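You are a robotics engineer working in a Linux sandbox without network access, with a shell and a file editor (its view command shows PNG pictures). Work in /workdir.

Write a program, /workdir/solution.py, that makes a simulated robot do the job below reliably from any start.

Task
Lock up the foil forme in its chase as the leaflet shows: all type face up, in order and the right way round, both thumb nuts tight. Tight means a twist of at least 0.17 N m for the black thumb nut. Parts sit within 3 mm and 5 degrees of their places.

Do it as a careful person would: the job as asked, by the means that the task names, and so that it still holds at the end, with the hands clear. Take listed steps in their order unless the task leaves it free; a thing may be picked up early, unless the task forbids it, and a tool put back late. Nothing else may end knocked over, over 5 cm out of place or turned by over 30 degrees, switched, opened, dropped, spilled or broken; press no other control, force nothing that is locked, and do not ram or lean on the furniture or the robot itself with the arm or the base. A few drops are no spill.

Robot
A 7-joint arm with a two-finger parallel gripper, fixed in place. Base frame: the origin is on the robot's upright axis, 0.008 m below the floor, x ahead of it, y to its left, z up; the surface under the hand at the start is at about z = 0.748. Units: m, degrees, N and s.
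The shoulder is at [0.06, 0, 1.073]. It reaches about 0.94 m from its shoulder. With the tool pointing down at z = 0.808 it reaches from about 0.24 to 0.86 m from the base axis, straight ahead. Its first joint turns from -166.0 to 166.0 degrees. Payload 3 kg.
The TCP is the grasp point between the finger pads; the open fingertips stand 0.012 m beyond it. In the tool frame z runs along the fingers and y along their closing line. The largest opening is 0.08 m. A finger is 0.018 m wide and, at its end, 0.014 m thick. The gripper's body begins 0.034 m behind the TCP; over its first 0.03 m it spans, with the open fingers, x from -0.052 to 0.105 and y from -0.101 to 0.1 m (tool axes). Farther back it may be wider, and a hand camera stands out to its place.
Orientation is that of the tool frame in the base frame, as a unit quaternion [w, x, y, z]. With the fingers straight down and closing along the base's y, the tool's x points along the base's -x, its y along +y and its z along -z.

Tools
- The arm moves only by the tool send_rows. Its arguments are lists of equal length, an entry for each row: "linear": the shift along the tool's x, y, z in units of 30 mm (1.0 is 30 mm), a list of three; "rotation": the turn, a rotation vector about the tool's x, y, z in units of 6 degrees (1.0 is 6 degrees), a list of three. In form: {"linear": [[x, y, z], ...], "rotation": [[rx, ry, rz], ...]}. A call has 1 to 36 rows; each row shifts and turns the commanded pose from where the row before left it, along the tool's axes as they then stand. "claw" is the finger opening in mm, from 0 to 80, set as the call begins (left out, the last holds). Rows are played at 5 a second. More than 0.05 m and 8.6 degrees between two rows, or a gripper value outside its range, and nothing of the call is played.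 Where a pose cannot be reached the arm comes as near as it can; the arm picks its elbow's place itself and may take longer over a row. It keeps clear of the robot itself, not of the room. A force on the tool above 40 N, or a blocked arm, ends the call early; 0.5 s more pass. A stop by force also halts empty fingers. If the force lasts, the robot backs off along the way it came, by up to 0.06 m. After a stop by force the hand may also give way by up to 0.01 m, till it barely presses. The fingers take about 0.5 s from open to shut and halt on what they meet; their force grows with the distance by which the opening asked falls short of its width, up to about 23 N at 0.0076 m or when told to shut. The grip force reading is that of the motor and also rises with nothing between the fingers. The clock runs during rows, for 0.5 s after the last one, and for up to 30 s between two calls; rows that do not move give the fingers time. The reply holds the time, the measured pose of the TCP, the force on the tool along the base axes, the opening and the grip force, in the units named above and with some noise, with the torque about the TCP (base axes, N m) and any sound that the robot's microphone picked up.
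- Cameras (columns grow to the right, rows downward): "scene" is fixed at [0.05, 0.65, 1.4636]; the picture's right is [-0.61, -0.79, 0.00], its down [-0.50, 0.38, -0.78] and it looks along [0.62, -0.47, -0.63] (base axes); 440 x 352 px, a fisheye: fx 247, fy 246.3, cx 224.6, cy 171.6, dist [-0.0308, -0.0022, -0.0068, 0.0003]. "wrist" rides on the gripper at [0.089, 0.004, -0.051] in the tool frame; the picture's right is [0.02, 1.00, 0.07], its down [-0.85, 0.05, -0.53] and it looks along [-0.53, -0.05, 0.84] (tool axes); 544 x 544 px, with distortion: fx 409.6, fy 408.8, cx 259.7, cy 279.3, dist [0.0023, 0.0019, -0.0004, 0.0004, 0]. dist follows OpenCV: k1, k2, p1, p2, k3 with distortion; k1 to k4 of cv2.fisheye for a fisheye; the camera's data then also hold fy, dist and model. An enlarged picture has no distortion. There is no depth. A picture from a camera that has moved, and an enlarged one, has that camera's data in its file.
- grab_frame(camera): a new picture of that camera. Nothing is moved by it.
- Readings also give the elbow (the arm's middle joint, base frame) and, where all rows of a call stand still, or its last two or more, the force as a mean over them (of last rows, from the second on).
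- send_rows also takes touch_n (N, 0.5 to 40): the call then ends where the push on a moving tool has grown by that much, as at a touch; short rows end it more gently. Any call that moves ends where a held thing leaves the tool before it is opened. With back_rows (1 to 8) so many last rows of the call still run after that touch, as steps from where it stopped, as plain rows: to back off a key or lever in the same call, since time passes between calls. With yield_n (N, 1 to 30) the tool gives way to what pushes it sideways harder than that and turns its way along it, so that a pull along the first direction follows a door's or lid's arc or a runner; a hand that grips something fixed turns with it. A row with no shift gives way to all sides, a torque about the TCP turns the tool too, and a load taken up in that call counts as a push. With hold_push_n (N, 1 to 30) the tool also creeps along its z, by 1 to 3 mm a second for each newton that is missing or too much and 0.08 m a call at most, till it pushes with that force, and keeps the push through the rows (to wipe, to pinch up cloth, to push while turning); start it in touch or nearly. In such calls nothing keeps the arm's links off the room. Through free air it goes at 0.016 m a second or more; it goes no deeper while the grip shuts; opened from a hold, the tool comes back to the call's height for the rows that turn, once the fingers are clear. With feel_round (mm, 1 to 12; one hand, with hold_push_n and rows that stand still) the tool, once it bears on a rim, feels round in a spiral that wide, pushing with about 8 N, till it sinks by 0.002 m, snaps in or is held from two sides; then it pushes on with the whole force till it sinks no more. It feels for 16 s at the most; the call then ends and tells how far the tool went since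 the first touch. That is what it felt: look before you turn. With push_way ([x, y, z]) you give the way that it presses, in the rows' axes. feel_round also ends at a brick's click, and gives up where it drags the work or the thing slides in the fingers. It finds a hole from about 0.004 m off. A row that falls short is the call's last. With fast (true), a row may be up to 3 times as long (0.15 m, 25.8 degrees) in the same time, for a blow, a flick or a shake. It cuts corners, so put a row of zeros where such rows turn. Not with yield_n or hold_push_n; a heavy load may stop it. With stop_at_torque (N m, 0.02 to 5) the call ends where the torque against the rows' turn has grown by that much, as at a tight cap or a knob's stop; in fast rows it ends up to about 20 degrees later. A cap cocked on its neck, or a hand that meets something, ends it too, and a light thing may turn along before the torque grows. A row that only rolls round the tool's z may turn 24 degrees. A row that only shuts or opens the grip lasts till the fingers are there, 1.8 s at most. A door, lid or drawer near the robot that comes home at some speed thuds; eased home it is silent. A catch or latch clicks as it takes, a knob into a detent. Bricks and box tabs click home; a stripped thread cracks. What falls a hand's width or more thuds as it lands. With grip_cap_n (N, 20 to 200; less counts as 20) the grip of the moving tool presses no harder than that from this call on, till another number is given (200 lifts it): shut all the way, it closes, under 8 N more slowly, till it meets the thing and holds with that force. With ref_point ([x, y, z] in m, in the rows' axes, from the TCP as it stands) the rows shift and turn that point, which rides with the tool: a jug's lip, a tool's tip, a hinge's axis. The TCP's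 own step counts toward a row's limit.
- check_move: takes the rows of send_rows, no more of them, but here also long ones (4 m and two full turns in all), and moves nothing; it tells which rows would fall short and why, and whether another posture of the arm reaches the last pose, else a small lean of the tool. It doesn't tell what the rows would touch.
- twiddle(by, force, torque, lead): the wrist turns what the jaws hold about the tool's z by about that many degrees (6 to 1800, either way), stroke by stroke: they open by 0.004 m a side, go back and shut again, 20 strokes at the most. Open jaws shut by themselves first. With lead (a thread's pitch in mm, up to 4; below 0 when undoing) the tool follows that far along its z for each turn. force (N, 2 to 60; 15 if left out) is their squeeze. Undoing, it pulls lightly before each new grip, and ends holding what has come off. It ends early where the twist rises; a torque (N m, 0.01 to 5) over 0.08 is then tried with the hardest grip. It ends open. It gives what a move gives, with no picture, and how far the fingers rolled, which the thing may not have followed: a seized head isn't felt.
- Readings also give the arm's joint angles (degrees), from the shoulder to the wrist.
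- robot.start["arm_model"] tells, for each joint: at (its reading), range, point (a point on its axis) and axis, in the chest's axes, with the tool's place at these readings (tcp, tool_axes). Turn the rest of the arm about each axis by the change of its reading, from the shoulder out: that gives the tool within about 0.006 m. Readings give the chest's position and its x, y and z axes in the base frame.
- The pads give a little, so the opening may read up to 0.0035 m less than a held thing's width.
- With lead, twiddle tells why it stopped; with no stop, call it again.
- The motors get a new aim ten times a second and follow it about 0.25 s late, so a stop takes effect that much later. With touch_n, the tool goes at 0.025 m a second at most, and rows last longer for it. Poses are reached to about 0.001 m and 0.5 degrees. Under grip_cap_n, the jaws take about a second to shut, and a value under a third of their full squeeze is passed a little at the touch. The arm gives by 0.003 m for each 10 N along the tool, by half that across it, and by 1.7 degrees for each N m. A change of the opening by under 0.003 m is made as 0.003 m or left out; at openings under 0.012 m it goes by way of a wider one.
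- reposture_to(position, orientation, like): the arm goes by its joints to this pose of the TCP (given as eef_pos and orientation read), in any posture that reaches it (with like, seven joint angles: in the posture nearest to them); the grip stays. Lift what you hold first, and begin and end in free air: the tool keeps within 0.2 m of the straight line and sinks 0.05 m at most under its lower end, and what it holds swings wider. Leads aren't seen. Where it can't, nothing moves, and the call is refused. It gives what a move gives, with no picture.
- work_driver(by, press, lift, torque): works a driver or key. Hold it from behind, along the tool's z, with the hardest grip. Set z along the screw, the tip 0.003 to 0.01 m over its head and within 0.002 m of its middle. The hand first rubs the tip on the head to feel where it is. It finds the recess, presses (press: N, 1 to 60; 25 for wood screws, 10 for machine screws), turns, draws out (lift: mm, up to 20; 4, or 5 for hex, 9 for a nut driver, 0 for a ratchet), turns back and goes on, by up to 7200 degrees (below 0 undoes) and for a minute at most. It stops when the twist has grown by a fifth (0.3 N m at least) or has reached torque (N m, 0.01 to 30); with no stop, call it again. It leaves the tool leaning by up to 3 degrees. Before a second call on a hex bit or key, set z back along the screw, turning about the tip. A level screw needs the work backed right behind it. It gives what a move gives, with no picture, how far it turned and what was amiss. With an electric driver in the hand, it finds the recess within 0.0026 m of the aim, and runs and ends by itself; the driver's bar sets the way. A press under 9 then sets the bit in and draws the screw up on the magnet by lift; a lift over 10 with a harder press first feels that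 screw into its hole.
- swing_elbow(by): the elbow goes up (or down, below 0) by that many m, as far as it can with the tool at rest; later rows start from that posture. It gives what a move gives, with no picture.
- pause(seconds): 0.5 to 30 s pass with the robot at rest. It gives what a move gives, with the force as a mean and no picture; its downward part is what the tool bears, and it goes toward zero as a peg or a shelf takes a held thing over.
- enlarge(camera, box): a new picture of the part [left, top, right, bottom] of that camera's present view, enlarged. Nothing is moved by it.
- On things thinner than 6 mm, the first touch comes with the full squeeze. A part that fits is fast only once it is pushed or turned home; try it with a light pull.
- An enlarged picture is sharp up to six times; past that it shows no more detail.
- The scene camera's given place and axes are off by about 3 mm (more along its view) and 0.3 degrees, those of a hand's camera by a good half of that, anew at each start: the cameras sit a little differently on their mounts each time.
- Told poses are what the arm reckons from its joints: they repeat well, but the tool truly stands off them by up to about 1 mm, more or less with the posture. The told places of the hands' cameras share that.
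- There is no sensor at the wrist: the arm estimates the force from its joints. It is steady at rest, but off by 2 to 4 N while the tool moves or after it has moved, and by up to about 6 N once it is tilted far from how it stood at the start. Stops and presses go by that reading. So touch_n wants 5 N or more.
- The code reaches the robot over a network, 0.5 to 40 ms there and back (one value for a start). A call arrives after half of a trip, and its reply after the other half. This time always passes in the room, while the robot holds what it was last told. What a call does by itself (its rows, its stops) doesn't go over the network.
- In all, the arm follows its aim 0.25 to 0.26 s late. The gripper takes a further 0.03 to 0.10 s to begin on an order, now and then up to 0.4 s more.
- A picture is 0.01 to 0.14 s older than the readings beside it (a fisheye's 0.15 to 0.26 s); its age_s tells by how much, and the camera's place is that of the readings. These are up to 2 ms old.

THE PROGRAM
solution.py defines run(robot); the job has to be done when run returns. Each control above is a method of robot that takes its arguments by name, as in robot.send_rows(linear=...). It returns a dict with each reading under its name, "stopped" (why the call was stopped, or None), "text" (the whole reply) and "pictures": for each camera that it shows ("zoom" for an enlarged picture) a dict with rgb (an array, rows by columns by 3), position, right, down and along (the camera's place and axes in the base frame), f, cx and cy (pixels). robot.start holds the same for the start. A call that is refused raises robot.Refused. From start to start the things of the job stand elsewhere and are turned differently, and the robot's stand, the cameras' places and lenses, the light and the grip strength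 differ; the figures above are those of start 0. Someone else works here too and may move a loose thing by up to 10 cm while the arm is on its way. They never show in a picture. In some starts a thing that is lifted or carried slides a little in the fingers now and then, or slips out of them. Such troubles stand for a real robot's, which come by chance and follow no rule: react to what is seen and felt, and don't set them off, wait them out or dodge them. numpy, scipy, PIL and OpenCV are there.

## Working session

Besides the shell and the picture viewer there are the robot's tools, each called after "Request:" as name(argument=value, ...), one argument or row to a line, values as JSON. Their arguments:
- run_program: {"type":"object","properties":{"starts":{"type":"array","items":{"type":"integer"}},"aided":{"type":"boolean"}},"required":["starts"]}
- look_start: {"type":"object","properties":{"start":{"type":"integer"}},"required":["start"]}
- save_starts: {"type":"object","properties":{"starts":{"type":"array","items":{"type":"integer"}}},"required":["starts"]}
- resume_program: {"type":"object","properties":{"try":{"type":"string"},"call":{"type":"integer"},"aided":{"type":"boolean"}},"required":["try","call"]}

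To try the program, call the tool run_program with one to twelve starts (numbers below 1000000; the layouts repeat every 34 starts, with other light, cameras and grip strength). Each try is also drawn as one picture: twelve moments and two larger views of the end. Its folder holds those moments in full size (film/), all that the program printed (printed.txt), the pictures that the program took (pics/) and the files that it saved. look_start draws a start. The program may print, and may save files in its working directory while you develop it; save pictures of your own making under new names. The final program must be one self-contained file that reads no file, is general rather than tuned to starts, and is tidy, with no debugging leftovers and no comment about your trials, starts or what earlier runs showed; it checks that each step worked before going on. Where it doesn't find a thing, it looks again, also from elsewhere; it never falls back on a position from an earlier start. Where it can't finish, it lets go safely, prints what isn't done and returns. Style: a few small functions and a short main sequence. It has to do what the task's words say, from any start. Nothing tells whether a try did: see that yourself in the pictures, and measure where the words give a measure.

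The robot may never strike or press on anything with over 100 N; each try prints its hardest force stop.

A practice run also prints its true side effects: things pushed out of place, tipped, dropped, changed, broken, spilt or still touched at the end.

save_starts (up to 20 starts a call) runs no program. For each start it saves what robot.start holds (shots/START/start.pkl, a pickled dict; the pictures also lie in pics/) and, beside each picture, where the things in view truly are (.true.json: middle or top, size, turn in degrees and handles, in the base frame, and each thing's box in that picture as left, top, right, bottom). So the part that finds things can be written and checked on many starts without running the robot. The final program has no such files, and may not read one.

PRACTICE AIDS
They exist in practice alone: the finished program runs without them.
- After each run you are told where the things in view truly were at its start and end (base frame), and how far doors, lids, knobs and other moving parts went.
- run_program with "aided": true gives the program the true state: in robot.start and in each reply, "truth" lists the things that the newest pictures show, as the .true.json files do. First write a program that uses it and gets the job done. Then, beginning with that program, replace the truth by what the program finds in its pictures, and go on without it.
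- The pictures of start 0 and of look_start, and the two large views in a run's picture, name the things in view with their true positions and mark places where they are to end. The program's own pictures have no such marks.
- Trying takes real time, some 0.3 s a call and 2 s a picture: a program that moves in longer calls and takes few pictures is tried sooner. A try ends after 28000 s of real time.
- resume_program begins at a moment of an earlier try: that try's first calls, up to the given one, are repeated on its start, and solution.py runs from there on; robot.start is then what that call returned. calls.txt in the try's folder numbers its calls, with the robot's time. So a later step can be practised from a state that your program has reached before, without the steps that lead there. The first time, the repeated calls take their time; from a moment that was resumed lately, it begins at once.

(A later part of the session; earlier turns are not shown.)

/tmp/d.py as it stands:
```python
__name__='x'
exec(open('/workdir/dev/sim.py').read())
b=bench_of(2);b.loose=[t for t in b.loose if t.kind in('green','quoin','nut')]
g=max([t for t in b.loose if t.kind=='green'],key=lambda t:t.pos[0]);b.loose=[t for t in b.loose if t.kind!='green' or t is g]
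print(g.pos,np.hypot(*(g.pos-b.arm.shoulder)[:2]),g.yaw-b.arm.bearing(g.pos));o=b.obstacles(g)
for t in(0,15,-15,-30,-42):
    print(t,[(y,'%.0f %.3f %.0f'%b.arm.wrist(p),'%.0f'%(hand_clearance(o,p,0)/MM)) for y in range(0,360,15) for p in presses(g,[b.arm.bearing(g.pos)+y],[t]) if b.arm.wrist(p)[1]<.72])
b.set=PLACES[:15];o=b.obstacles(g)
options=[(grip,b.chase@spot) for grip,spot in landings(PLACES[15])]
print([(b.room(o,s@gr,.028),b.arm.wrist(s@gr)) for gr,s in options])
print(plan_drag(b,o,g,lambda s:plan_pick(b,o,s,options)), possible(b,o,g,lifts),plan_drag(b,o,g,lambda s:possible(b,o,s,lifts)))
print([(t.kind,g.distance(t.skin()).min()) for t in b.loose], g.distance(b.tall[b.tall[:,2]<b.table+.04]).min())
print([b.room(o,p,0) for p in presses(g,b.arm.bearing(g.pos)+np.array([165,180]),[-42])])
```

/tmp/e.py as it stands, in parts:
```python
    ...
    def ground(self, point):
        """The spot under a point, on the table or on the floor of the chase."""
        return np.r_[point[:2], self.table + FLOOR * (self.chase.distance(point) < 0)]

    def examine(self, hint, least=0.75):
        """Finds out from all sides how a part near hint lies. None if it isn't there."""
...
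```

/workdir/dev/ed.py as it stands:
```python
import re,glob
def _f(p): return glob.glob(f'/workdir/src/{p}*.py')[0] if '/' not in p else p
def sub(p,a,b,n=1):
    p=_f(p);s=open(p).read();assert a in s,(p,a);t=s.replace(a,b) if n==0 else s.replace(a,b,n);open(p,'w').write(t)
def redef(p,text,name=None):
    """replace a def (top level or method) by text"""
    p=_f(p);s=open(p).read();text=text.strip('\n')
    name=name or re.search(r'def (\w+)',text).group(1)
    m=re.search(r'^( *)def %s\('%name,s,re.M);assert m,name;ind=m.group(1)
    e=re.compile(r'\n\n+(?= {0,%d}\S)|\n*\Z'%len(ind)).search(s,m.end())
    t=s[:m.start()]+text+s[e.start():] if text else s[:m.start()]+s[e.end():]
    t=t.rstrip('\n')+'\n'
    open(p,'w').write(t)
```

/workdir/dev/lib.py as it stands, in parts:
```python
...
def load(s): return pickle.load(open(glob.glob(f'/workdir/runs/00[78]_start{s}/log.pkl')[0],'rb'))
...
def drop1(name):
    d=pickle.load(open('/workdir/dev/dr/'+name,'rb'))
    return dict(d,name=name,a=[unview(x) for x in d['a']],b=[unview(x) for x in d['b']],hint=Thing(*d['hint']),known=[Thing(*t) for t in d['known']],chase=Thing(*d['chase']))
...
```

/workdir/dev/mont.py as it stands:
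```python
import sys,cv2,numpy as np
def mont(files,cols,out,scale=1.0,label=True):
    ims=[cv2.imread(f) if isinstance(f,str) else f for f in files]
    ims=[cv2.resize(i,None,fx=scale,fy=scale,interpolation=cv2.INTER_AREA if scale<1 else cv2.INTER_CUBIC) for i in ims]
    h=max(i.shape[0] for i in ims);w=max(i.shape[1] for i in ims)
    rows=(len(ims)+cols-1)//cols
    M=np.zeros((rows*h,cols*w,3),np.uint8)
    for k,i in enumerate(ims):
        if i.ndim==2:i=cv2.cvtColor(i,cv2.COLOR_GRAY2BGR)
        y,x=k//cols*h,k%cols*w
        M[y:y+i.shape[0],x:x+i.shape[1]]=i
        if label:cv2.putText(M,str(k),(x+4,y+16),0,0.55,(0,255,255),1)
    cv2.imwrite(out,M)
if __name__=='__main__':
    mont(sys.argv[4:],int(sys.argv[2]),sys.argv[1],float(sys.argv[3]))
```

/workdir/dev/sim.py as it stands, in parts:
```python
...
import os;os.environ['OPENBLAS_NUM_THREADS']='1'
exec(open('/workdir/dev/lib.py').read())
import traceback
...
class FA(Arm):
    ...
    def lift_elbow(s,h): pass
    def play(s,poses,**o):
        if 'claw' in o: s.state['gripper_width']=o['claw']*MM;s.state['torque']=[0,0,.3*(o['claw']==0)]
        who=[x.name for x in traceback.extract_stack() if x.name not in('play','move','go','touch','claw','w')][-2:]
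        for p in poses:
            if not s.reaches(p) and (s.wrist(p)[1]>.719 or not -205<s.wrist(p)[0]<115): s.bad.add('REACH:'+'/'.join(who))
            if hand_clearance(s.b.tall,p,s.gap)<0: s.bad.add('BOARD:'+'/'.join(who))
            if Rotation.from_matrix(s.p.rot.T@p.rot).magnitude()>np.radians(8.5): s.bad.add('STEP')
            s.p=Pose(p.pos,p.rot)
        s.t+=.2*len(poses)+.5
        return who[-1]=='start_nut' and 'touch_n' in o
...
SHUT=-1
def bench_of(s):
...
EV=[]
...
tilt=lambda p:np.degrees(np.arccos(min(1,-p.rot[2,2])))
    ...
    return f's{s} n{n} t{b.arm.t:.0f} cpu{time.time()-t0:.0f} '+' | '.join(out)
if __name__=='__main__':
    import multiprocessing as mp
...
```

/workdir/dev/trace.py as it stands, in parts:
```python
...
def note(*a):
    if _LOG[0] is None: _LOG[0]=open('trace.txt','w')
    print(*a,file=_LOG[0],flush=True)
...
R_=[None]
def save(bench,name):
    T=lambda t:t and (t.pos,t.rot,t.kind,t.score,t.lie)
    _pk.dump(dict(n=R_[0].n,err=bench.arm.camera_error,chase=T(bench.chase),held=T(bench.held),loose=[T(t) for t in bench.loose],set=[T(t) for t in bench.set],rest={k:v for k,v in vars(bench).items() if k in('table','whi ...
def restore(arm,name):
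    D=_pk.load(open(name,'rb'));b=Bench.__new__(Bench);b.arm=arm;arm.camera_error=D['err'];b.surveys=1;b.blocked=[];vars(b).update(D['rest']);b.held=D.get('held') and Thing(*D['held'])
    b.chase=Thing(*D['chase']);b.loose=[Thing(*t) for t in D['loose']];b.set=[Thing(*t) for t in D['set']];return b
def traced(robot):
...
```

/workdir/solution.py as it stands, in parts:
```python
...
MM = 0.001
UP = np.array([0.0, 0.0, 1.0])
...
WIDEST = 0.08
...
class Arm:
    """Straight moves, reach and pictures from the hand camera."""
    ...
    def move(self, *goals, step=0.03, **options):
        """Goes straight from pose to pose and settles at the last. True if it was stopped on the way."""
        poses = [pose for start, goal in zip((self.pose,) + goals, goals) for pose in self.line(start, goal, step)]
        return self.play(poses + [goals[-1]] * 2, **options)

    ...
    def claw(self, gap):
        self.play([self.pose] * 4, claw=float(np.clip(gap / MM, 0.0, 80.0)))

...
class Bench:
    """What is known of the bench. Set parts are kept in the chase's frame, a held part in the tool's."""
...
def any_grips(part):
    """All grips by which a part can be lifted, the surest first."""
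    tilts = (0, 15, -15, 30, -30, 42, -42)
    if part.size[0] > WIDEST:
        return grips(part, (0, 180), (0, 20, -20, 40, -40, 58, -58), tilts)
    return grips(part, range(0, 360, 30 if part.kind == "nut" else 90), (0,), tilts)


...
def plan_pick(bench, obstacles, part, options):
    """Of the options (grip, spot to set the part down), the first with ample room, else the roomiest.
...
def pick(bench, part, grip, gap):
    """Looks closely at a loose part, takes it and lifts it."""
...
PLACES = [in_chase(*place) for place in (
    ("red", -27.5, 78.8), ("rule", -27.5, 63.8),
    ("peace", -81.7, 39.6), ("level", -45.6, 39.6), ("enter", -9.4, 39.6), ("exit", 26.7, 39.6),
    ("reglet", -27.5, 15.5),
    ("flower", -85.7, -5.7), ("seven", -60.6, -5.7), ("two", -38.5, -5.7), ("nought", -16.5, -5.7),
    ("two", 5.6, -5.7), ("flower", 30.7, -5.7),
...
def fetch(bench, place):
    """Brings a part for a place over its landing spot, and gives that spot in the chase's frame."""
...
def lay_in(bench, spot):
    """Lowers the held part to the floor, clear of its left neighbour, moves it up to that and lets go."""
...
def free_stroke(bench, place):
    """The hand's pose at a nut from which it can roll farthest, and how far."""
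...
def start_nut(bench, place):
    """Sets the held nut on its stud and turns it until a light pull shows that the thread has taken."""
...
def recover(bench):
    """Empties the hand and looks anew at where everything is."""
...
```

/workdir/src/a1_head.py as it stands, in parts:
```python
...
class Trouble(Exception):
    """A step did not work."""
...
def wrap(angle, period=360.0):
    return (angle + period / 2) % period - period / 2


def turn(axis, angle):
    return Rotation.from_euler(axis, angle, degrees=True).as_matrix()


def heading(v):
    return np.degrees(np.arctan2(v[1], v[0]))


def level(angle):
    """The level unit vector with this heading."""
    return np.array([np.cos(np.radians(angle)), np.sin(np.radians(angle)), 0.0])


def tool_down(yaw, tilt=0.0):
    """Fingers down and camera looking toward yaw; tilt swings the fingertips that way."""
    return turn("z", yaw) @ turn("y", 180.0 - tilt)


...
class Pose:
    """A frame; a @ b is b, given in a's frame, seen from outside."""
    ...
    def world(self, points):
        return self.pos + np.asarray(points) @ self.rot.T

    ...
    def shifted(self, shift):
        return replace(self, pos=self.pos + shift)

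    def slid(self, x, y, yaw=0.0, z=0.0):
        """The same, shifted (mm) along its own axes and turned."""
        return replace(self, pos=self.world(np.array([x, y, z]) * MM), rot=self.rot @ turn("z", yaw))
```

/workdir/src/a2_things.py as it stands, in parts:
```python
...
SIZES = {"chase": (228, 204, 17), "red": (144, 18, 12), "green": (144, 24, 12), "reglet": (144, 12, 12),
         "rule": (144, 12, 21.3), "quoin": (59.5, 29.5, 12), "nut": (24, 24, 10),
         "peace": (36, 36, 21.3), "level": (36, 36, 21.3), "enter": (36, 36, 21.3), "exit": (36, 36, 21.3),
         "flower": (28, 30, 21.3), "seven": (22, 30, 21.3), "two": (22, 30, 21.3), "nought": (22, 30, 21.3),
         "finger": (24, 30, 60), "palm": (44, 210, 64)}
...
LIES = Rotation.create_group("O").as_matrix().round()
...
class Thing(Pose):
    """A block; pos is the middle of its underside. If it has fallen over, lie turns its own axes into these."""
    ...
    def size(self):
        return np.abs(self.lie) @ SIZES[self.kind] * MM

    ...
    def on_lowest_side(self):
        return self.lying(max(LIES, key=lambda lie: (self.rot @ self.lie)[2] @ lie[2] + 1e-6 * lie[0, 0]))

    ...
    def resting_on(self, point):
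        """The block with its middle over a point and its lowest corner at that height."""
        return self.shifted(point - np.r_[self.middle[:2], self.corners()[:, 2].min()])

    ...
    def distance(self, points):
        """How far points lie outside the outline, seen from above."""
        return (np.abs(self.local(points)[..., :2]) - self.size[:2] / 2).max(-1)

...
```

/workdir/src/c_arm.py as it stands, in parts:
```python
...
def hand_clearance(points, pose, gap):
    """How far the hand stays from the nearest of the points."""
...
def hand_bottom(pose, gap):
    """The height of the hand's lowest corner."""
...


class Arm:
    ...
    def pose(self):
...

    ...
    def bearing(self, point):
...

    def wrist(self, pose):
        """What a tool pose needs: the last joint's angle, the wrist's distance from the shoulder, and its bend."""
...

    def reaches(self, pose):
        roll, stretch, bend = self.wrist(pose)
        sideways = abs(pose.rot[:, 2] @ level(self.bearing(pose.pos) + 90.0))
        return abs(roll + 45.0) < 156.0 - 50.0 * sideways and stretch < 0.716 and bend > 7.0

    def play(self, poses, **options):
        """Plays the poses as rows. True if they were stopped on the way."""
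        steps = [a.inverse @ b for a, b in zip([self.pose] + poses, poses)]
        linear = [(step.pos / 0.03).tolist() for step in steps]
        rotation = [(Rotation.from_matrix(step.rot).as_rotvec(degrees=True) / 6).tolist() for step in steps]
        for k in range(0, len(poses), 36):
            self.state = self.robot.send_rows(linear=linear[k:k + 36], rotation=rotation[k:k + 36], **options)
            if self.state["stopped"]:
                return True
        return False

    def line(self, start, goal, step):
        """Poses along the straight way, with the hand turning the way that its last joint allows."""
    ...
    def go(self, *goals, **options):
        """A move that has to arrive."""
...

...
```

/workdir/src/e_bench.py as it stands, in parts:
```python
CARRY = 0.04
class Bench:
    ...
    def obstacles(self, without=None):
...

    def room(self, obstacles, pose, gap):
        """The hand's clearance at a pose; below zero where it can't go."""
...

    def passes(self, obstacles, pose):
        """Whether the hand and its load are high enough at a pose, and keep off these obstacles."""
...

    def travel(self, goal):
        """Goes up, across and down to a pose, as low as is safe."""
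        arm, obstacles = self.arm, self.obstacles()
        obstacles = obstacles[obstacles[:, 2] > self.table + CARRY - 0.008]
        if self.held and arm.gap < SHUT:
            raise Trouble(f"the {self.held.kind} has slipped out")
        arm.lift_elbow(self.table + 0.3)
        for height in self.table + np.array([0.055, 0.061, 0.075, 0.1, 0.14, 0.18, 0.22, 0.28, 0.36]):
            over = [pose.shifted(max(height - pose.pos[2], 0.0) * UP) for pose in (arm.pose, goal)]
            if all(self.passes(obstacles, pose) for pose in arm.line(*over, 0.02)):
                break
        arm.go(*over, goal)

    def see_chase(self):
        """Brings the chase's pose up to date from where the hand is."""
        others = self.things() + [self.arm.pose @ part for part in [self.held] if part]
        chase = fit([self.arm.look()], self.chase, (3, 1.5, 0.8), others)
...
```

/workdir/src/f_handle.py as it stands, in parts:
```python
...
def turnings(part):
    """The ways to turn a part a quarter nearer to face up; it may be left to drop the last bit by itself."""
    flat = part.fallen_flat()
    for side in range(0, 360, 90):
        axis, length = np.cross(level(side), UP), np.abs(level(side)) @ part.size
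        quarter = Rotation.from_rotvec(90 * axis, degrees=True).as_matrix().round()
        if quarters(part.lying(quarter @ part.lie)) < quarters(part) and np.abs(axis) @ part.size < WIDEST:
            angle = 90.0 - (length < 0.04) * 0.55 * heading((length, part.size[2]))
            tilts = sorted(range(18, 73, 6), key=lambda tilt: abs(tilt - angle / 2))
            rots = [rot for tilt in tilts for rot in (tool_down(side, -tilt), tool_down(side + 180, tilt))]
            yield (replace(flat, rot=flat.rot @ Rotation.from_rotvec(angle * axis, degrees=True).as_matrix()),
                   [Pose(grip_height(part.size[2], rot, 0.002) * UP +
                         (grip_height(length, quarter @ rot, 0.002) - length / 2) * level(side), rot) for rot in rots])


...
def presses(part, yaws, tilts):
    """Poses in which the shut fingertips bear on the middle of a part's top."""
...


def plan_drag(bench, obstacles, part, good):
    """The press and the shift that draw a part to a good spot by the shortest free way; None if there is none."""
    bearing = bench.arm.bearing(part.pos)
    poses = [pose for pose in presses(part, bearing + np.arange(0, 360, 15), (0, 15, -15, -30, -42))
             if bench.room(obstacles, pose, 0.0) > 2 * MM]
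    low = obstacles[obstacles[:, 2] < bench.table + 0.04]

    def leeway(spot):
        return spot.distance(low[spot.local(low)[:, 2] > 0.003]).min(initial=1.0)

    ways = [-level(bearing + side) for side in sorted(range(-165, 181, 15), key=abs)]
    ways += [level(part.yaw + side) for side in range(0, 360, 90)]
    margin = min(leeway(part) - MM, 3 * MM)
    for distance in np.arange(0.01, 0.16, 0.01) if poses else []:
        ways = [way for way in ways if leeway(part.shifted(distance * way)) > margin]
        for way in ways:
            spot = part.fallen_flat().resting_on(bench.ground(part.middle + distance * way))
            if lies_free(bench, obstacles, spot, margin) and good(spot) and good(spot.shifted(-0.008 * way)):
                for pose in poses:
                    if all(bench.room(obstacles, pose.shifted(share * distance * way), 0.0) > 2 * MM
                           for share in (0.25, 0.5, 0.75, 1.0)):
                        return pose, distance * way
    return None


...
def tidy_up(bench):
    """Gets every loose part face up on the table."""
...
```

```bash
cd /workdir && grep -A4 '^  733 ' runs/024_start2/trace.txt | cut -c1-200; cat >> /tmp/d.py <<'EOF'
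p=presses(g,b.arm.bearing(g.pos)+np.array([165,180]),[-42])[0]
print([np.round(b.arm.wrist(p.shifted(-d*MM*level(b.arm.bearing(g.pos))))[2]) for d in range(0,120,15)])
EOF
python /tmp/d.py | tail -1; python - <<'EOF'
import pickle,glob
d=pickle.load(open(glob.glob('/workdir/shots/*/start.pkl')[0],'rb'))
print([j['range'] for j in d['arm_model']['joints']])
EOF
```

```text
  733 send fetch/<genexpr>/make_room/shift_part/drag/touch 9 {'touch_n': 6} [665.5 646.6 774.8] F [-2.1 -0.1  0.4] T -0.11 w 0.0 g 16 q [  33   91   41   34  -82   30 -129] STOP row 8: the force on th
  734 send fetch/<genexpr>/make_room/shift_part/drag 30  [597.6 575.4 774.6] F [0.3 0.4 4.7] T -0.02 w 0.0 g 16 q [  24   64   28   78 -103   22  -90] 
  735 send fetch/<genexpr>/make_room/shift_part/drag/go 7  [596.9 574.2 811.1] F [-0.5 -0.2 -1.3] T -0.17 w 0.0 g 16 q [  21   60   30   82 -100   23  -93] 
  736 send fetch/<genexpr>/make_room/shift_part/travel/go 9  [540.7 538.7 848.6] F [-0.9 -0.5 -3. ] T -0.03 w 0.0 g 15 q [  19   46   30  100 -106   23  -80] 
  737 enlarge fetch/<genexpr>/make_room/shift_part/see/look {'box': [83, 73, 501, 491]}
[np.float64(26.0), np.float64(20.0), np.float64(16.0), np.float64(12.0), np.float64(9.0), np.float64(7.0), np.float64(4.0), np.float64(2.0)]Traceback (most recent call last):
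  File "<stdin>", line 3, in <module>
KeyError: 'joints'
```

```bash
cd /workdir && python - <<'EOF'
exec(open('/workdir/dev/ed.py').read())
sub('f_','''                    if all(bench.room(obstacles, pose.shifted(share * distance * way), 0.0) > 2 * MM
                           for share in (0.25, 0.5, 0.75, 1.0)):
''','''                    stops = [pose.shifted(share * distance * way) for share in (0.25, 0.5, 0.75, 1.0)]
                    if all(hand_clearance(obstacles, stop, 0.0) > 2 * MM and bench.arm.reaches(stop, -10.0) for stop in stops):
''')
sub('c_','def reaches(self, pose):','def reaches(self, pose, least_bend=7.0):')
sub('c_','bend > 7.0\n','bend > least_bend\n')
EOF
cat > dev/sim2.py <<'EOF'
# dry run of tidy_up with random fallen parts
_n=__name__;__name__='x';exec(open('/workdir/dev/sim.py').read());__name__=_n
def two(a):
    s,k=a;rng=np.random.default_rng(100*s+k);b=bench_of(s);i=int(rng.integers(20));t0=time.time()
    for pl in PLACES[:i+1]: part=[p for p in b.loose if p.kind==pl.kind][0];b.loose.remove(part)
    b.set=PLACES[:i];o=b.obstacles();o=o[o[:,2]<b.table+.04]
    for _ in range(5000):
        lie=LIES[rng.integers(24)]
        t=Thing(np.zeros(3),turn('z',rng.uniform(0,360)),part.kind,1.,lie).on_lowest_side()
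        if t.size[2]>.1: continue
        if t.kind in('nut','reglet') and np.allclose(t.size/MM,SIZES[t.kind]): t.lie=np.eye(3)
        u=rng.random();t=t.resting_on(b.ground(part.pos*u+(1-u)*b.chase.world(pl.pos)+rng.normal(0,.01,3)))
        if t.distance(o).min()>0: break
    b.loose.append(t);EV.clear();b.arm.bad=set()
    try: tidy_up(b)
    except Trouble as e: EV.append('FAIL')
    return f'{s}.{k} {i} {t.kind} {t.lie[:,2].astype(int)} {"chase" if t.pos[2]>b.table+.002 else "r%.2f"%np.hypot(*(t.pos-b.arm.shoulder)[:2])} gap{t.distance(o).min()/MM:.0f} cpu{time.time()-t0:.0f} '+' '.join(EV+sorted(b.arm.bad)).replace(t.kind+' ','')
if __name__=='__main__':
    import multiprocessing as mp
    with mp.Pool(2) as P:
        for x in P.imap(two,[(s,k) for s in(0,1,2,3,5,6,7,8,12,14,16,17) for k in range(int(sys.argv[1]),int(sys.argv[2]))]):
            if len(sys.argv)<4 or any(w in x for w in('FAIL','BOARD','STEP')): print(x[:230])
EOF
python dev/sim.py 2; time python dev/sim2.py 0 3
```

```text
s2 n20 t1467 cpu4 12:lift(flower t0>0 89mm) | 15:drag(green t42 100mm)
0.0 17 quoin [0 1 0] r0.49 gap2 cpu0 lift(t0>0 27mm) turn(t24>29 31mm)
0.1 9 two [ 0 -1  0] chase gap10 cpu0 turn(t18>42 122mm)
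0.2 16 quoin [ 0 -1  0] r0.51 gap34 cpu0 turn(t36>11 19mm)
1.0 15 green [ 0 -1  0] r0.76 gap28 cpu1 turn(t42>48 73mm) turn(t42>1 49mm) turn(t24>19 46mm) turn(t24>19 47mm) turn(t24>19 55mm) turn(t24>19 40mm) turn(t24>19 41mm) turn(t24>19 41mm) FAIL REACH:pick/travel REACH:put_down/let_go
1.1 6 reglet [0 0 1] r0.59 gap18 cpu0 
1.2 8 seven [0 0 1] r0.51 gap25 cpu0 
2.0 0 red [ 0 -1  0] r0.62 gap11 cpu1 lift(t0>0 76mm) turn(t24>66 73mm) turn(t24>19 49mm) turn(t24>19 41mm) turn(t24>19 56mm) turn(t24>19 60mm) turn(t36>7 38mm) turn(t36>7 47mm) FAIL
2.1 5 exit [ 0 -1  0] r0.62 gap69 cpu0 turn(t24>33 19mm)
2.2 3 level [ 0 -1  0] r0.51 gap9 cpu0 lift(t0>0 14mm) turn(t30>27 37mm)
3.0 0 red [0 1 0] r0.74 gap33 cpu1 turn(t18>72 73mm) turn(t36>7 49mm) turn(t24>19 55mm) turn(t24>19 61mm) turn(t24>19 57mm) turn(t24>19 55mm) turn(t18>25 48mm) turn(t24>19 56mm) FAIL REACH:carry_over/pick REACH:pick/travel
3.1 4 enter [0 1 0] r0.54 gap9 cpu0 turn(t36>21 11mm)
3.2 16 quoin [ 0 -1  0] r0.41 gap38 cpu0 turn(t30>23 111mm)
5.0 13 rule [0 0 1] r0.76 gap34 cpu0 
5.1 17 quoin [ 0 -1  0] r0.70 gap61 cpu0 turn(t24>23 32mm)
5.2 4 enter [0 0 1] r0.47 gap64 cpu0 
6.0 5 exit [ 0 -1  0] r0.61 gap14 cpu0 lift(t0>0 12mm) turn(t18>39 18mm)
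6.1 5 exit [0 1 0] r0.62 gap27 cpu0 turn(t18>39 25mm)
6.2 3 level [ 0 -1  0] r0.60 gap1 cpu0 lift(t0>0 26mm) turn(t30>27 11mm)
7.0 4 enter [ 0 -1  0] r0.42 gap22 cpu0 turn(t30>27 29mm)
7.1 1 rule [ 0  0 -1] r0.53 gap15 cpu0 turn(t24>66 73mm) turn(t24>21 52mm)
7.2 2 peace [ 0 -1  0] chase gap4 cpu0 lift(t0>0 89mm) turn(t30>27 17mm)
8.0 1 rule [ 0  0 -1] r0.75 gap15 cpu0 turn(t24>66 75mm) turn(t24>21 52mm) REACH:put_down/travel
8.1 9 two [0 0 1] r0.59 gap3 cpu0 
8.2 7 flower [0 1 0] r0.57 gap7 cpu0 lift(t0>0 96mm) turn(t30>30 30mm)
12.0 14 green [ 0  0 -1] r0.73 gap3 cpu1 drag(t0 10mm) turn(t24>66 78mm) turn(t24>19 49mm) turn(t24>19 41mm) turn(t18>25 41mm) turn(t18>25 49mm) turn(t24>19 40mm) turn(t24>19 40mm) FAIL REACH:carry_over/pick REACH:pick/travel
12.1 18 nut [ 0 -1  0] r0.52 gap3 cpu0 lift(t0>0 24mm) turn(t36>17 13mm)
12.2 13 rule [ 0  0 -1] r0.81 gap13 cpu1 drag(t15 80mm) turn(t18>72 80mm) turn(t24>21 50mm) REACH:pick/travel
14.0 1 rule [ 0  0 -1] r0.70 gap6 cpu1 drag(t0 20mm) turn(t18>72 73mm) turn(t24>21 52mm)
14.1 16 quoin [0 1 0] r0.42 gap28 cpu0 turn(t24>29 42mm)
14.2 3 level [ 0  0 -1] chase gap13 cpu1 turn(t18>55 170mm) turn(t18>39 23mm)
16.0 8 seven [ 0  0 -1] r0.64 gap16 cpu0 turn(t18>48 22mm) turn(t18>47 18mm)
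16.1 5 exit [ 0 -1  0] r0.64 gap5 cpu0 lift(t0>0 56mm) turn(t36>21 85mm)
16.2 8 seven [ 0  0 -1] r0.65 gap10 cpu0 turn(t36>30 36mm) turn(t18>47 22mm) REACH:put_down/let_go
17.0 0 red [0 0 1] r0.65 gap7 cpu0 
17.1 18 nut [0 1 0] r0.39 gap35 cpu0 turn(t42>11 108mm)
17.2 5 exit [ 0 -1  0] chase gap10 cpu0 lift(t0>0 117mm) turn(t30>27 18mm)
real	0m6.385s
user	0m11.089s
sys	0m0.628s
```

```bash
cd /workdir && python - <<'EOF'
exec(open('/workdir/dev/ed.py').read())
sub('f_','angle = 90.0 - (length < 0.04) * 0.55 * heading((length, part.size[2]))','angle = 90.0 - (length < 0.04) * min(0.55 * heading((length, part.size[2])), 0.9 / part.size[2], 28.0)')
redef('e_','''
    def travel(self, goal):
        """Goes up, across and down to a pose, as low as is safe; a tilted hand goes upright if it has to."""
        arm, obstacles = self.arm, self.obstacles()
        obstacles = obstacles[obstacles[:, 2] > self.table + CARRY - 0.008]
        if self.held and arm.gap < SHUT:
            raise Trouble(f"the {self.held.kind} has slipped out")
        arm.lift_elbow(self.table + 0.3)
        upright = not all(arm.reaches(pose, 0.0) for pose in arm.line(arm.pose, goal, 0.02)[2:-3])
        for height in self.table + np.array([0.055, 0.061, 0.075, 0.1, 0.14, 0.18, 0.22, 0.28, 0.36]):
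            route = [pose.shifted(max(height - pose.pos[2], 0.0) * UP) for pose in (arm.pose, goal)]
            route[1:1] = [arm.upright(pose) for pose in route if upright]
            if all(self.passes(obstacles, pose) for leg in zip(route, route[1:]) for pose in arm.line(*leg, 0.02)):
                break
        arm.go(*route, goal)
''')
sub('c_','''    def play(self''','''    def upright(self, pose):
        """The pose with the fingers swung straight down, at the same height and well within reach."""
        far = np.linalg.norm((pose.pos - self.shoulder)[:2]) - 0.75
        return Pose(pose.pos - max(far, 0.0) * level(self.bearing(pose.pos)), tool_down(pose.yaw + 180.0))

    def play(self''')
sub('/workdir/dev/sim.py',"s.bad.add('REACH:'+'/'.join(who))","s.bad.add('REACH%s%d:'%('S' if s.wrist(p)[1]>.719 else 'R',tilt(p)//20*20)+'/'.join(who))")
EOF
time python dev/sim2.py 0 8 | grep -E 'REACH|FAIL|BOARD|STEP'
```

```text
0.2 16 quoin [ 0 -1  0] r0.51 gap34 cpu0 turn(t66>9 26mm) REACHS60:pick/travel
0.4 14 green [ 0  0 -1] r0.76 gap234 cpu0 turn(t24>66 73mm) turn(t30>54 133mm) REACHS20:carry_over/pick REACHS20:pick/travel
5.1 17 quoin [ 0 -1  0] r0.70 gap61 cpu0 turn(t54>21 39mm) REACHS40:carry_over/pick REACHS40:pick/travel
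6.4 3 level [ 0  0 -1] r0.64 gap21 cpu0 turn(t18>55 23mm) turn(t18>47 56mm) REACHS40:put_down/let_go
6.6 13 rule [0 1 0] r0.72 gap1 cpu1 lift(t0>0 37mm) turn(t18>72 263mm) turn(t42>42 71mm) BOARD:pick/travel BOARD:put_down/travel REACHS40:pick/travel
7.4 13 rule [0 1 0] r0.65 gap38 cpu0 turn(t18>72 73mm) turn(t42>42 72mm) REACHS40:carry_over/pick REACHS40:pick/travel
12.0 14 green [ 0  0 -1] r0.73 gap3 cpu1 drag(t0 10mm) turn(t24>66 93mm) turn(t54>30 72mm) REACHS40:carry_over/pick REACHS40:pick/travel
12.2 13 rule [ 0  0 -1] r0.81 gap13 cpu1 drag(t15 80mm) turn(t18>72 80mm) turn(t30>54 70mm) REACHS20:carry_over/pick REACHS20:pick/travel
12.4 13 rule [ 0  0 -1] r0.79 gap3 cpu0 lift(t0>0 143mm) turn(t18>72 73mm) turn(t42>42 50mm) REACHS40:carry_over/pick REACHS40:pick/travel
12.5 1 rule [ 0  0 -1] r0.73 gap20 cpu0 turn(t18>72 75mm) turn(t36>48 53mm) REACHS20:pick/travel
14.7 13 rule [ 0  0 -1] r0.78 gap64 cpu0 turn(t24>66 76mm) turn(t42>42 72mm) REACHS40:pick/travel
16.2 8 seven [ 0  0 -1] r0.65 gap10 cpu0 turn(t36>30 36mm) turn(t18>47 22mm) REACHS40:put_down/let_go
16.4 15 green [ 0  0 -1] r0.64 gap39 cpu0 turn(t30>60 72mm) turn(t54>30 72mm) REACHS20:carry_over/pick REACHS20:pick/travel
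16.7 0 red [0 1 0] r0.78 gap25 cpu0 turn(t24>66 78mm) turn(t36>48 680mm) REACHS40:put_down/let_go
real	0m14.126s
user	0m24.341s
sys	0m1.327s
```

```bash
cd /workdir && python - <<'EOF'
exec(open('/workdir/dev/ed.py').read())
redef('e_','''
    def room(self, obstacles, pose, gap):
        """The hand's clearance at a pose; below zero where it can't go, or can't come and go."""
        arm, back = self.arm, pose.slid(0, 0, 0, -50)
        if not arm.reaches(pose) or hand_bottom(pose, gap) < self.table + 0.5 * MM:
            return -1.0
        if any(np.abs(pose.pos - old.pos).max() < 0.004 and np.abs(pose.rot - old.rot).max() < 0.1 for old in self.blocked):
            return -1.0
        if pose.rot[2, 2] > -0.96 and (pose.rot[:, 2] @ level(arm.bearing(pose.pos)) < -0.5 or not all(
                arm.reaches(near, 0.0) and hand_clearance(self.tall, near, gap) > 0 for near in (back, back.shifted(0.04 * UP)))):
            return -1.0
        return hand_clearance(obstacles, pose, gap)
''')
EOF
time python dev/sim2.py 0 25 | grep -E 'REACH|FAIL|BOARD|STEP'; python dev/sim.py 0 1 2 3 5 8 12 14 15 16 17 19 | cut -c1-300
```

```text
6.3 0 red [0 1 0] r0.70 gap14 cpu0 turn(t24>66 74mm) turn(t36>48 132mm) BOARD:put_down/travel
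6.6 13 rule [0 1 0] r0.72 gap1 cpu1 lift(t0>0 37mm) turn(t18>72 263mm) turn(t30>54 71mm) BOARD:pick/travel BOARD:put_down/travel
s0 n20 t1473 cpu4 8:lift(seven t30>30 89mm) | 11:lift(two t0>0 122mm)
s1 n20 t1401 cpu4 15:drag(green t0 20mm)
s2 n20 t1467 cpu4 12:lift(flower t0>0 89mm) | 15:drag(green t42 100mm)
s3 n20 t1428 cpu4 
s5 n20 t1453 cpu4 6:lift(reglet t15>15 18mm)
s8 n20 t1426 cpu6 0:drag(red t15 30mm)
s12 n20 t1445 cpu13 6:drag(reglet t30 60mm) | 13:drag(rule t15 90mm)
s14 n20 t1446 cpu3 13:lift(rule t15>15 78mm)
s15 n20 t1453 cpu4 15:drag(green t0 20mm)
s16 n20 t1480 cpu7 6:lift(reglet t0>0 108mm) | 13:drag(rule t30 50mm)
s17 n20 t1439 cpu3 13:lift(rule t0>0 41mm)
s19 n20 t1434 cpu3 13:lift(rule t15>15 76mm) | 15:lift(green t15>15 97mm)
real	0m41.637s
user	1m16.730s
sys	0m3.879s
```

```bash
cd /workdir && cat > /tmp/d.py <<'EOF'
__name__='y'
exec(open('/workdir/dev/sim2.py').read())
g=FA.go
def go(s,*goals,**k):
    p0=s.pose;s.bad=set();g(s,*goals,**k)
    if s.bad:
        for p in (p0,)+goals: print('r%.2f b%.0f z%.0f yaw%.0f tilt%.0f cl%.0f'%(np.hypot(*(p.pos-s.shoulder)[:2]),s.bearing(p.pos),(p.pos[2]-s.b.table)/MM,wrap(p.yaw+180-s.bearing(p.pos)),-np.degrees(np.arcsin(p.rot[2,0])),hand_clearance(s.b.tall,p,s.gap)/MM))
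        print(s.b.tall[:,2].max()-s.b.table)
FA.go=go
two((6,3));two((6,6))
EOF
python /tmp/d.py
```

```text
r0.69 b23 z160 yaw21 tilt36 cl20
r0.69 b23 z280 yaw21 tilt36 cl20
r0.68 b23 z280 yaw112 tilt-48 cl20
r0.68 b23 z65 yaw112 tilt-48 cl7
0.2980491143284989
r0.42 b5 z317 yaw-5 tilt0 cl20
r0.42 b5 z317 yaw-5 tilt0 cl20
r0.74 b34 z220 yaw113 tilt0 cl20
r0.74 b34 z64 yaw113 tilt0 cl3
0.2980491143284989
r0.74 b34 z44 yaw113 tilt0 cl3
r0.74 b34 z220 yaw113 tilt0 cl20
r0.77 b40 z220 yaw-103 tilt0 cl20
r0.77 b40 z49 yaw-103 tilt0 cl17
0.2980491143284989
```

```bash
cd /workdir
cat > dev/x1.py <<'EOF'
import glob as _g,json as _j
def mine(robot,name='b0.pkl',runs='*'):
    f=robot.start['pictures']['wrist']['f']
    for d in sorted(_g.glob(f'/workdir/runs/{runs}/{name}'))[::-1]:
        d=d[:-len(name)]
        if abs(_j.load(open(sorted(_g.glob(d+'pics/*wrist.json'))[0]))['f']-f)<1e-6: return int(d.split('start')[1][:-1]),d+name
def drop(bench,kind,target,rng,tilt,roll):
    arm=bench.arm
    for part in [p for p in bench.loose if p.kind==kind]:
        plan=plan_pick(bench,bench.obstacles(part),part,[(g,part) for g in any_grips(part)[:4]])
        if plan: break
    else: return None
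    pick(bench,*plan[:3]);target=part.pos if target is None else target
    for k in range(80):
        pose=Pose(target*[1,1,0]+(bench.table+.061+.0006*roll)*UP,tool_down(rng.uniform(0,360),-tilt)@turn('x',roll))
        if bench.room(bench.obstacles(),pose,WIDEST)>.006 and (pose@bench.held).distance(bench.tall[bench.tall[:,2]<bench.table+.1]).min()>.01: break
        target=target-.002*level(arm.bearing(target))
    bench.travel(pose);arm.claw(arm.gap+.006);arm.go(pose.shifted(.02*UP));note('REP DROP',kind,tilt,roll)
def retry(bench,f,first=True):
    for a in range(1-first,6):
        try:
            if a: recover(bench,len(bench.set),a)
            f();return True
        except (Trouble,R_[0].Refused): pass
def run(robot):
    s,f=mine(robot,runs='024*');robot=traced(robot);arm=Arm(robot);bench=restore(arm,f);rng=np.random.default_rng(s+SEED)
    try:
        if s in PROBE:
            PLACES[:]=[PLACES[16],PLACES[18]]+PLACES[:16]+[PLACES[17],PLACES[19]];place=PLACES[1]
            retry(bench,lambda:lay_in(bench,fetch(bench,PLACES[0])));retry(bench,lambda:start_nut(bench,fetch(bench,place)))
            pose,arc=free_stroke(bench,place);pose=pose.shifted(.002*UP);arm.go(pose)
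            def probe(t,tag):
                arm.claw(0);st=arm.play([pose.slid(0,0,a) for a in np.arange(2,43,2)],stop_at_torque=t);note('REP',tag,t,st,'%.0f'%wrap(pose.yaw-arm.pose.yaw));arm.claw(.034);arm.go(pose)
            def tw(t,tag):
                arm.state=robot.twiddle(by=60,force=60,torque=t);note('REP tw',tag,t,arm.state['stopped'],arm.state.get('fingers rolled'),arm.state.get('strokes'),'%.0f'%wrap(pose.yaw-arm.pose.yaw));arm.go(pose)
            for t in(.15,.15,.2,.2,.2,.25,.25): probe(t,'free')
            for t in(.15,.2,.2): tw(t,'free')
            for k in range(int(1800/arc)+1): arm.claw(0);arm.move(pose.slid(0,0,arc));arm.claw(.034);arm.go(pose)
            save(bench,'seated.pkl');note('REP seated at',robot.n)
            for t in(.2,.2,.25,.25,.3,.3,.35,.35,.4,.5): probe(t,'seated')
            for t in(.17,.2,.25,.3,.4): tw(t,'seated')
            arm.go(pose.shifted(.1*UP));return
        spots=[bench.chase.world(np.array([x,y,0])*MM) for x,y in rng.permutation([(-80,70),(107,-30),(-107,-50),(30,-95),(60,85),(-20,-65)])]
        for k,(kind,over,tilt,roll) in enumerate(DROPS[s]):
            try: drop(bench,kind,spots[k] if over else None,rng,tilt,roll)
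            except Trouble: pass
            if not retry(bench,lambda:0,False): note('REP GAVE UP');return
        note('REP DONE')
    except Exception: note('CRASH',_tb.format_exc()[-700:])
SEED=0;PROBE=(3,6)
DROPS={0:[('rule',0,0,45),('two',1,50,0),('nut',1,0,0)],1:[('red',0,0,50),('exit',0,50,0),('quoin',1,0,0)],2:[('flower',1,50,0),('rule',1,0,30),('nut',0,50,0)],
       5:[('nought',0,50,0),('green',1,0,50),('quoin',0,0,50)],7:[('peace',1,50,0),('reglet',1,0,0),('rule',0,0,45)],8:[('quoin',1,50,0),('seven',1,50,0),('green',0,0,50)]}
EOF
cat src/*.py dev/trace.py dev/x1.py > solution.py; python -m pyflakes solution.py 2>&1 | head -5
cat > /tmp/t.py <<'EOF'
exec(open('/workdir/dev/lib.py').read())
for n in('8.0','2.1','2.4','2.7','1.2','2.0','8.5','5.3'):
    d=drop1(n);b=Bench.__new__(Bench);b.chase=d['chase'];b.table=b.chase.pos[2];b.white=d['white'];b.set=[];b.loose=[replace(k,score=1) for k in d['known']]
    b.circle=lambda t,dist,*a:d['a'] if dist>.25 else d['b']
    r=b.examine(d['hint']);print(n,r and (r.kind,'%.2f'%r.score,r.lie[:,2],round(r.lean),round(r.yaw),r.middle/MM),[(t['centre'],t['yaw']) for t in d['true']])
EOF
python /tmp/t.py
```

```text
python3.13: No module named pyflakes
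8.0 ('two', '1.05', array([ 0., -1.,  0.]), 0, 101, array([575.13, 441.81, 764.5 ])) [([0.576, 0.442, 0.764], 146.0)]
2.1 ('two', '0.97', array([0., 0., 1.]), 0, 47, array([562.33, 113.9 , 766.38])) [([0.561, 0.114, 0.767], 47.0)]
2.4 ('quoin', '1.01', array([ 0.,  0., -1.]), 0, 95, array([567.78, 171.54, 761.73])) []
2.7 ('rule', '1.14', array([ 0., -1.,  0.]), 0, 62, array([467.37, -80.8 , 753.73])) [([0.467, -0.082, 0.753], -118.0)]
1.2 ('flower', '0.98', array([0., 0., 1.]), 0, 76, array([449.27, 241.32, 751.54])) [([0.449, 0.242, 0.753], -104.0)]
2.0 ('nut', '1.04', array([0., 0., 1.]), 2, 103, array([496.65,  73.3 , 771.05])) []
8.5 ('reglet', '1.06', array([0., 0., 1.]), 8, -35, array([604.32, 549.95, 769.33])) [([0.604, 0.55, 0.769], -35.0)]
5.3 ('flower', '1.09', array([ 0., -1.,  0.]), 0, -131, array([275.07, 558.59, 752.98])) [([0.275, 0.559, 0.753], 131.0)]
```

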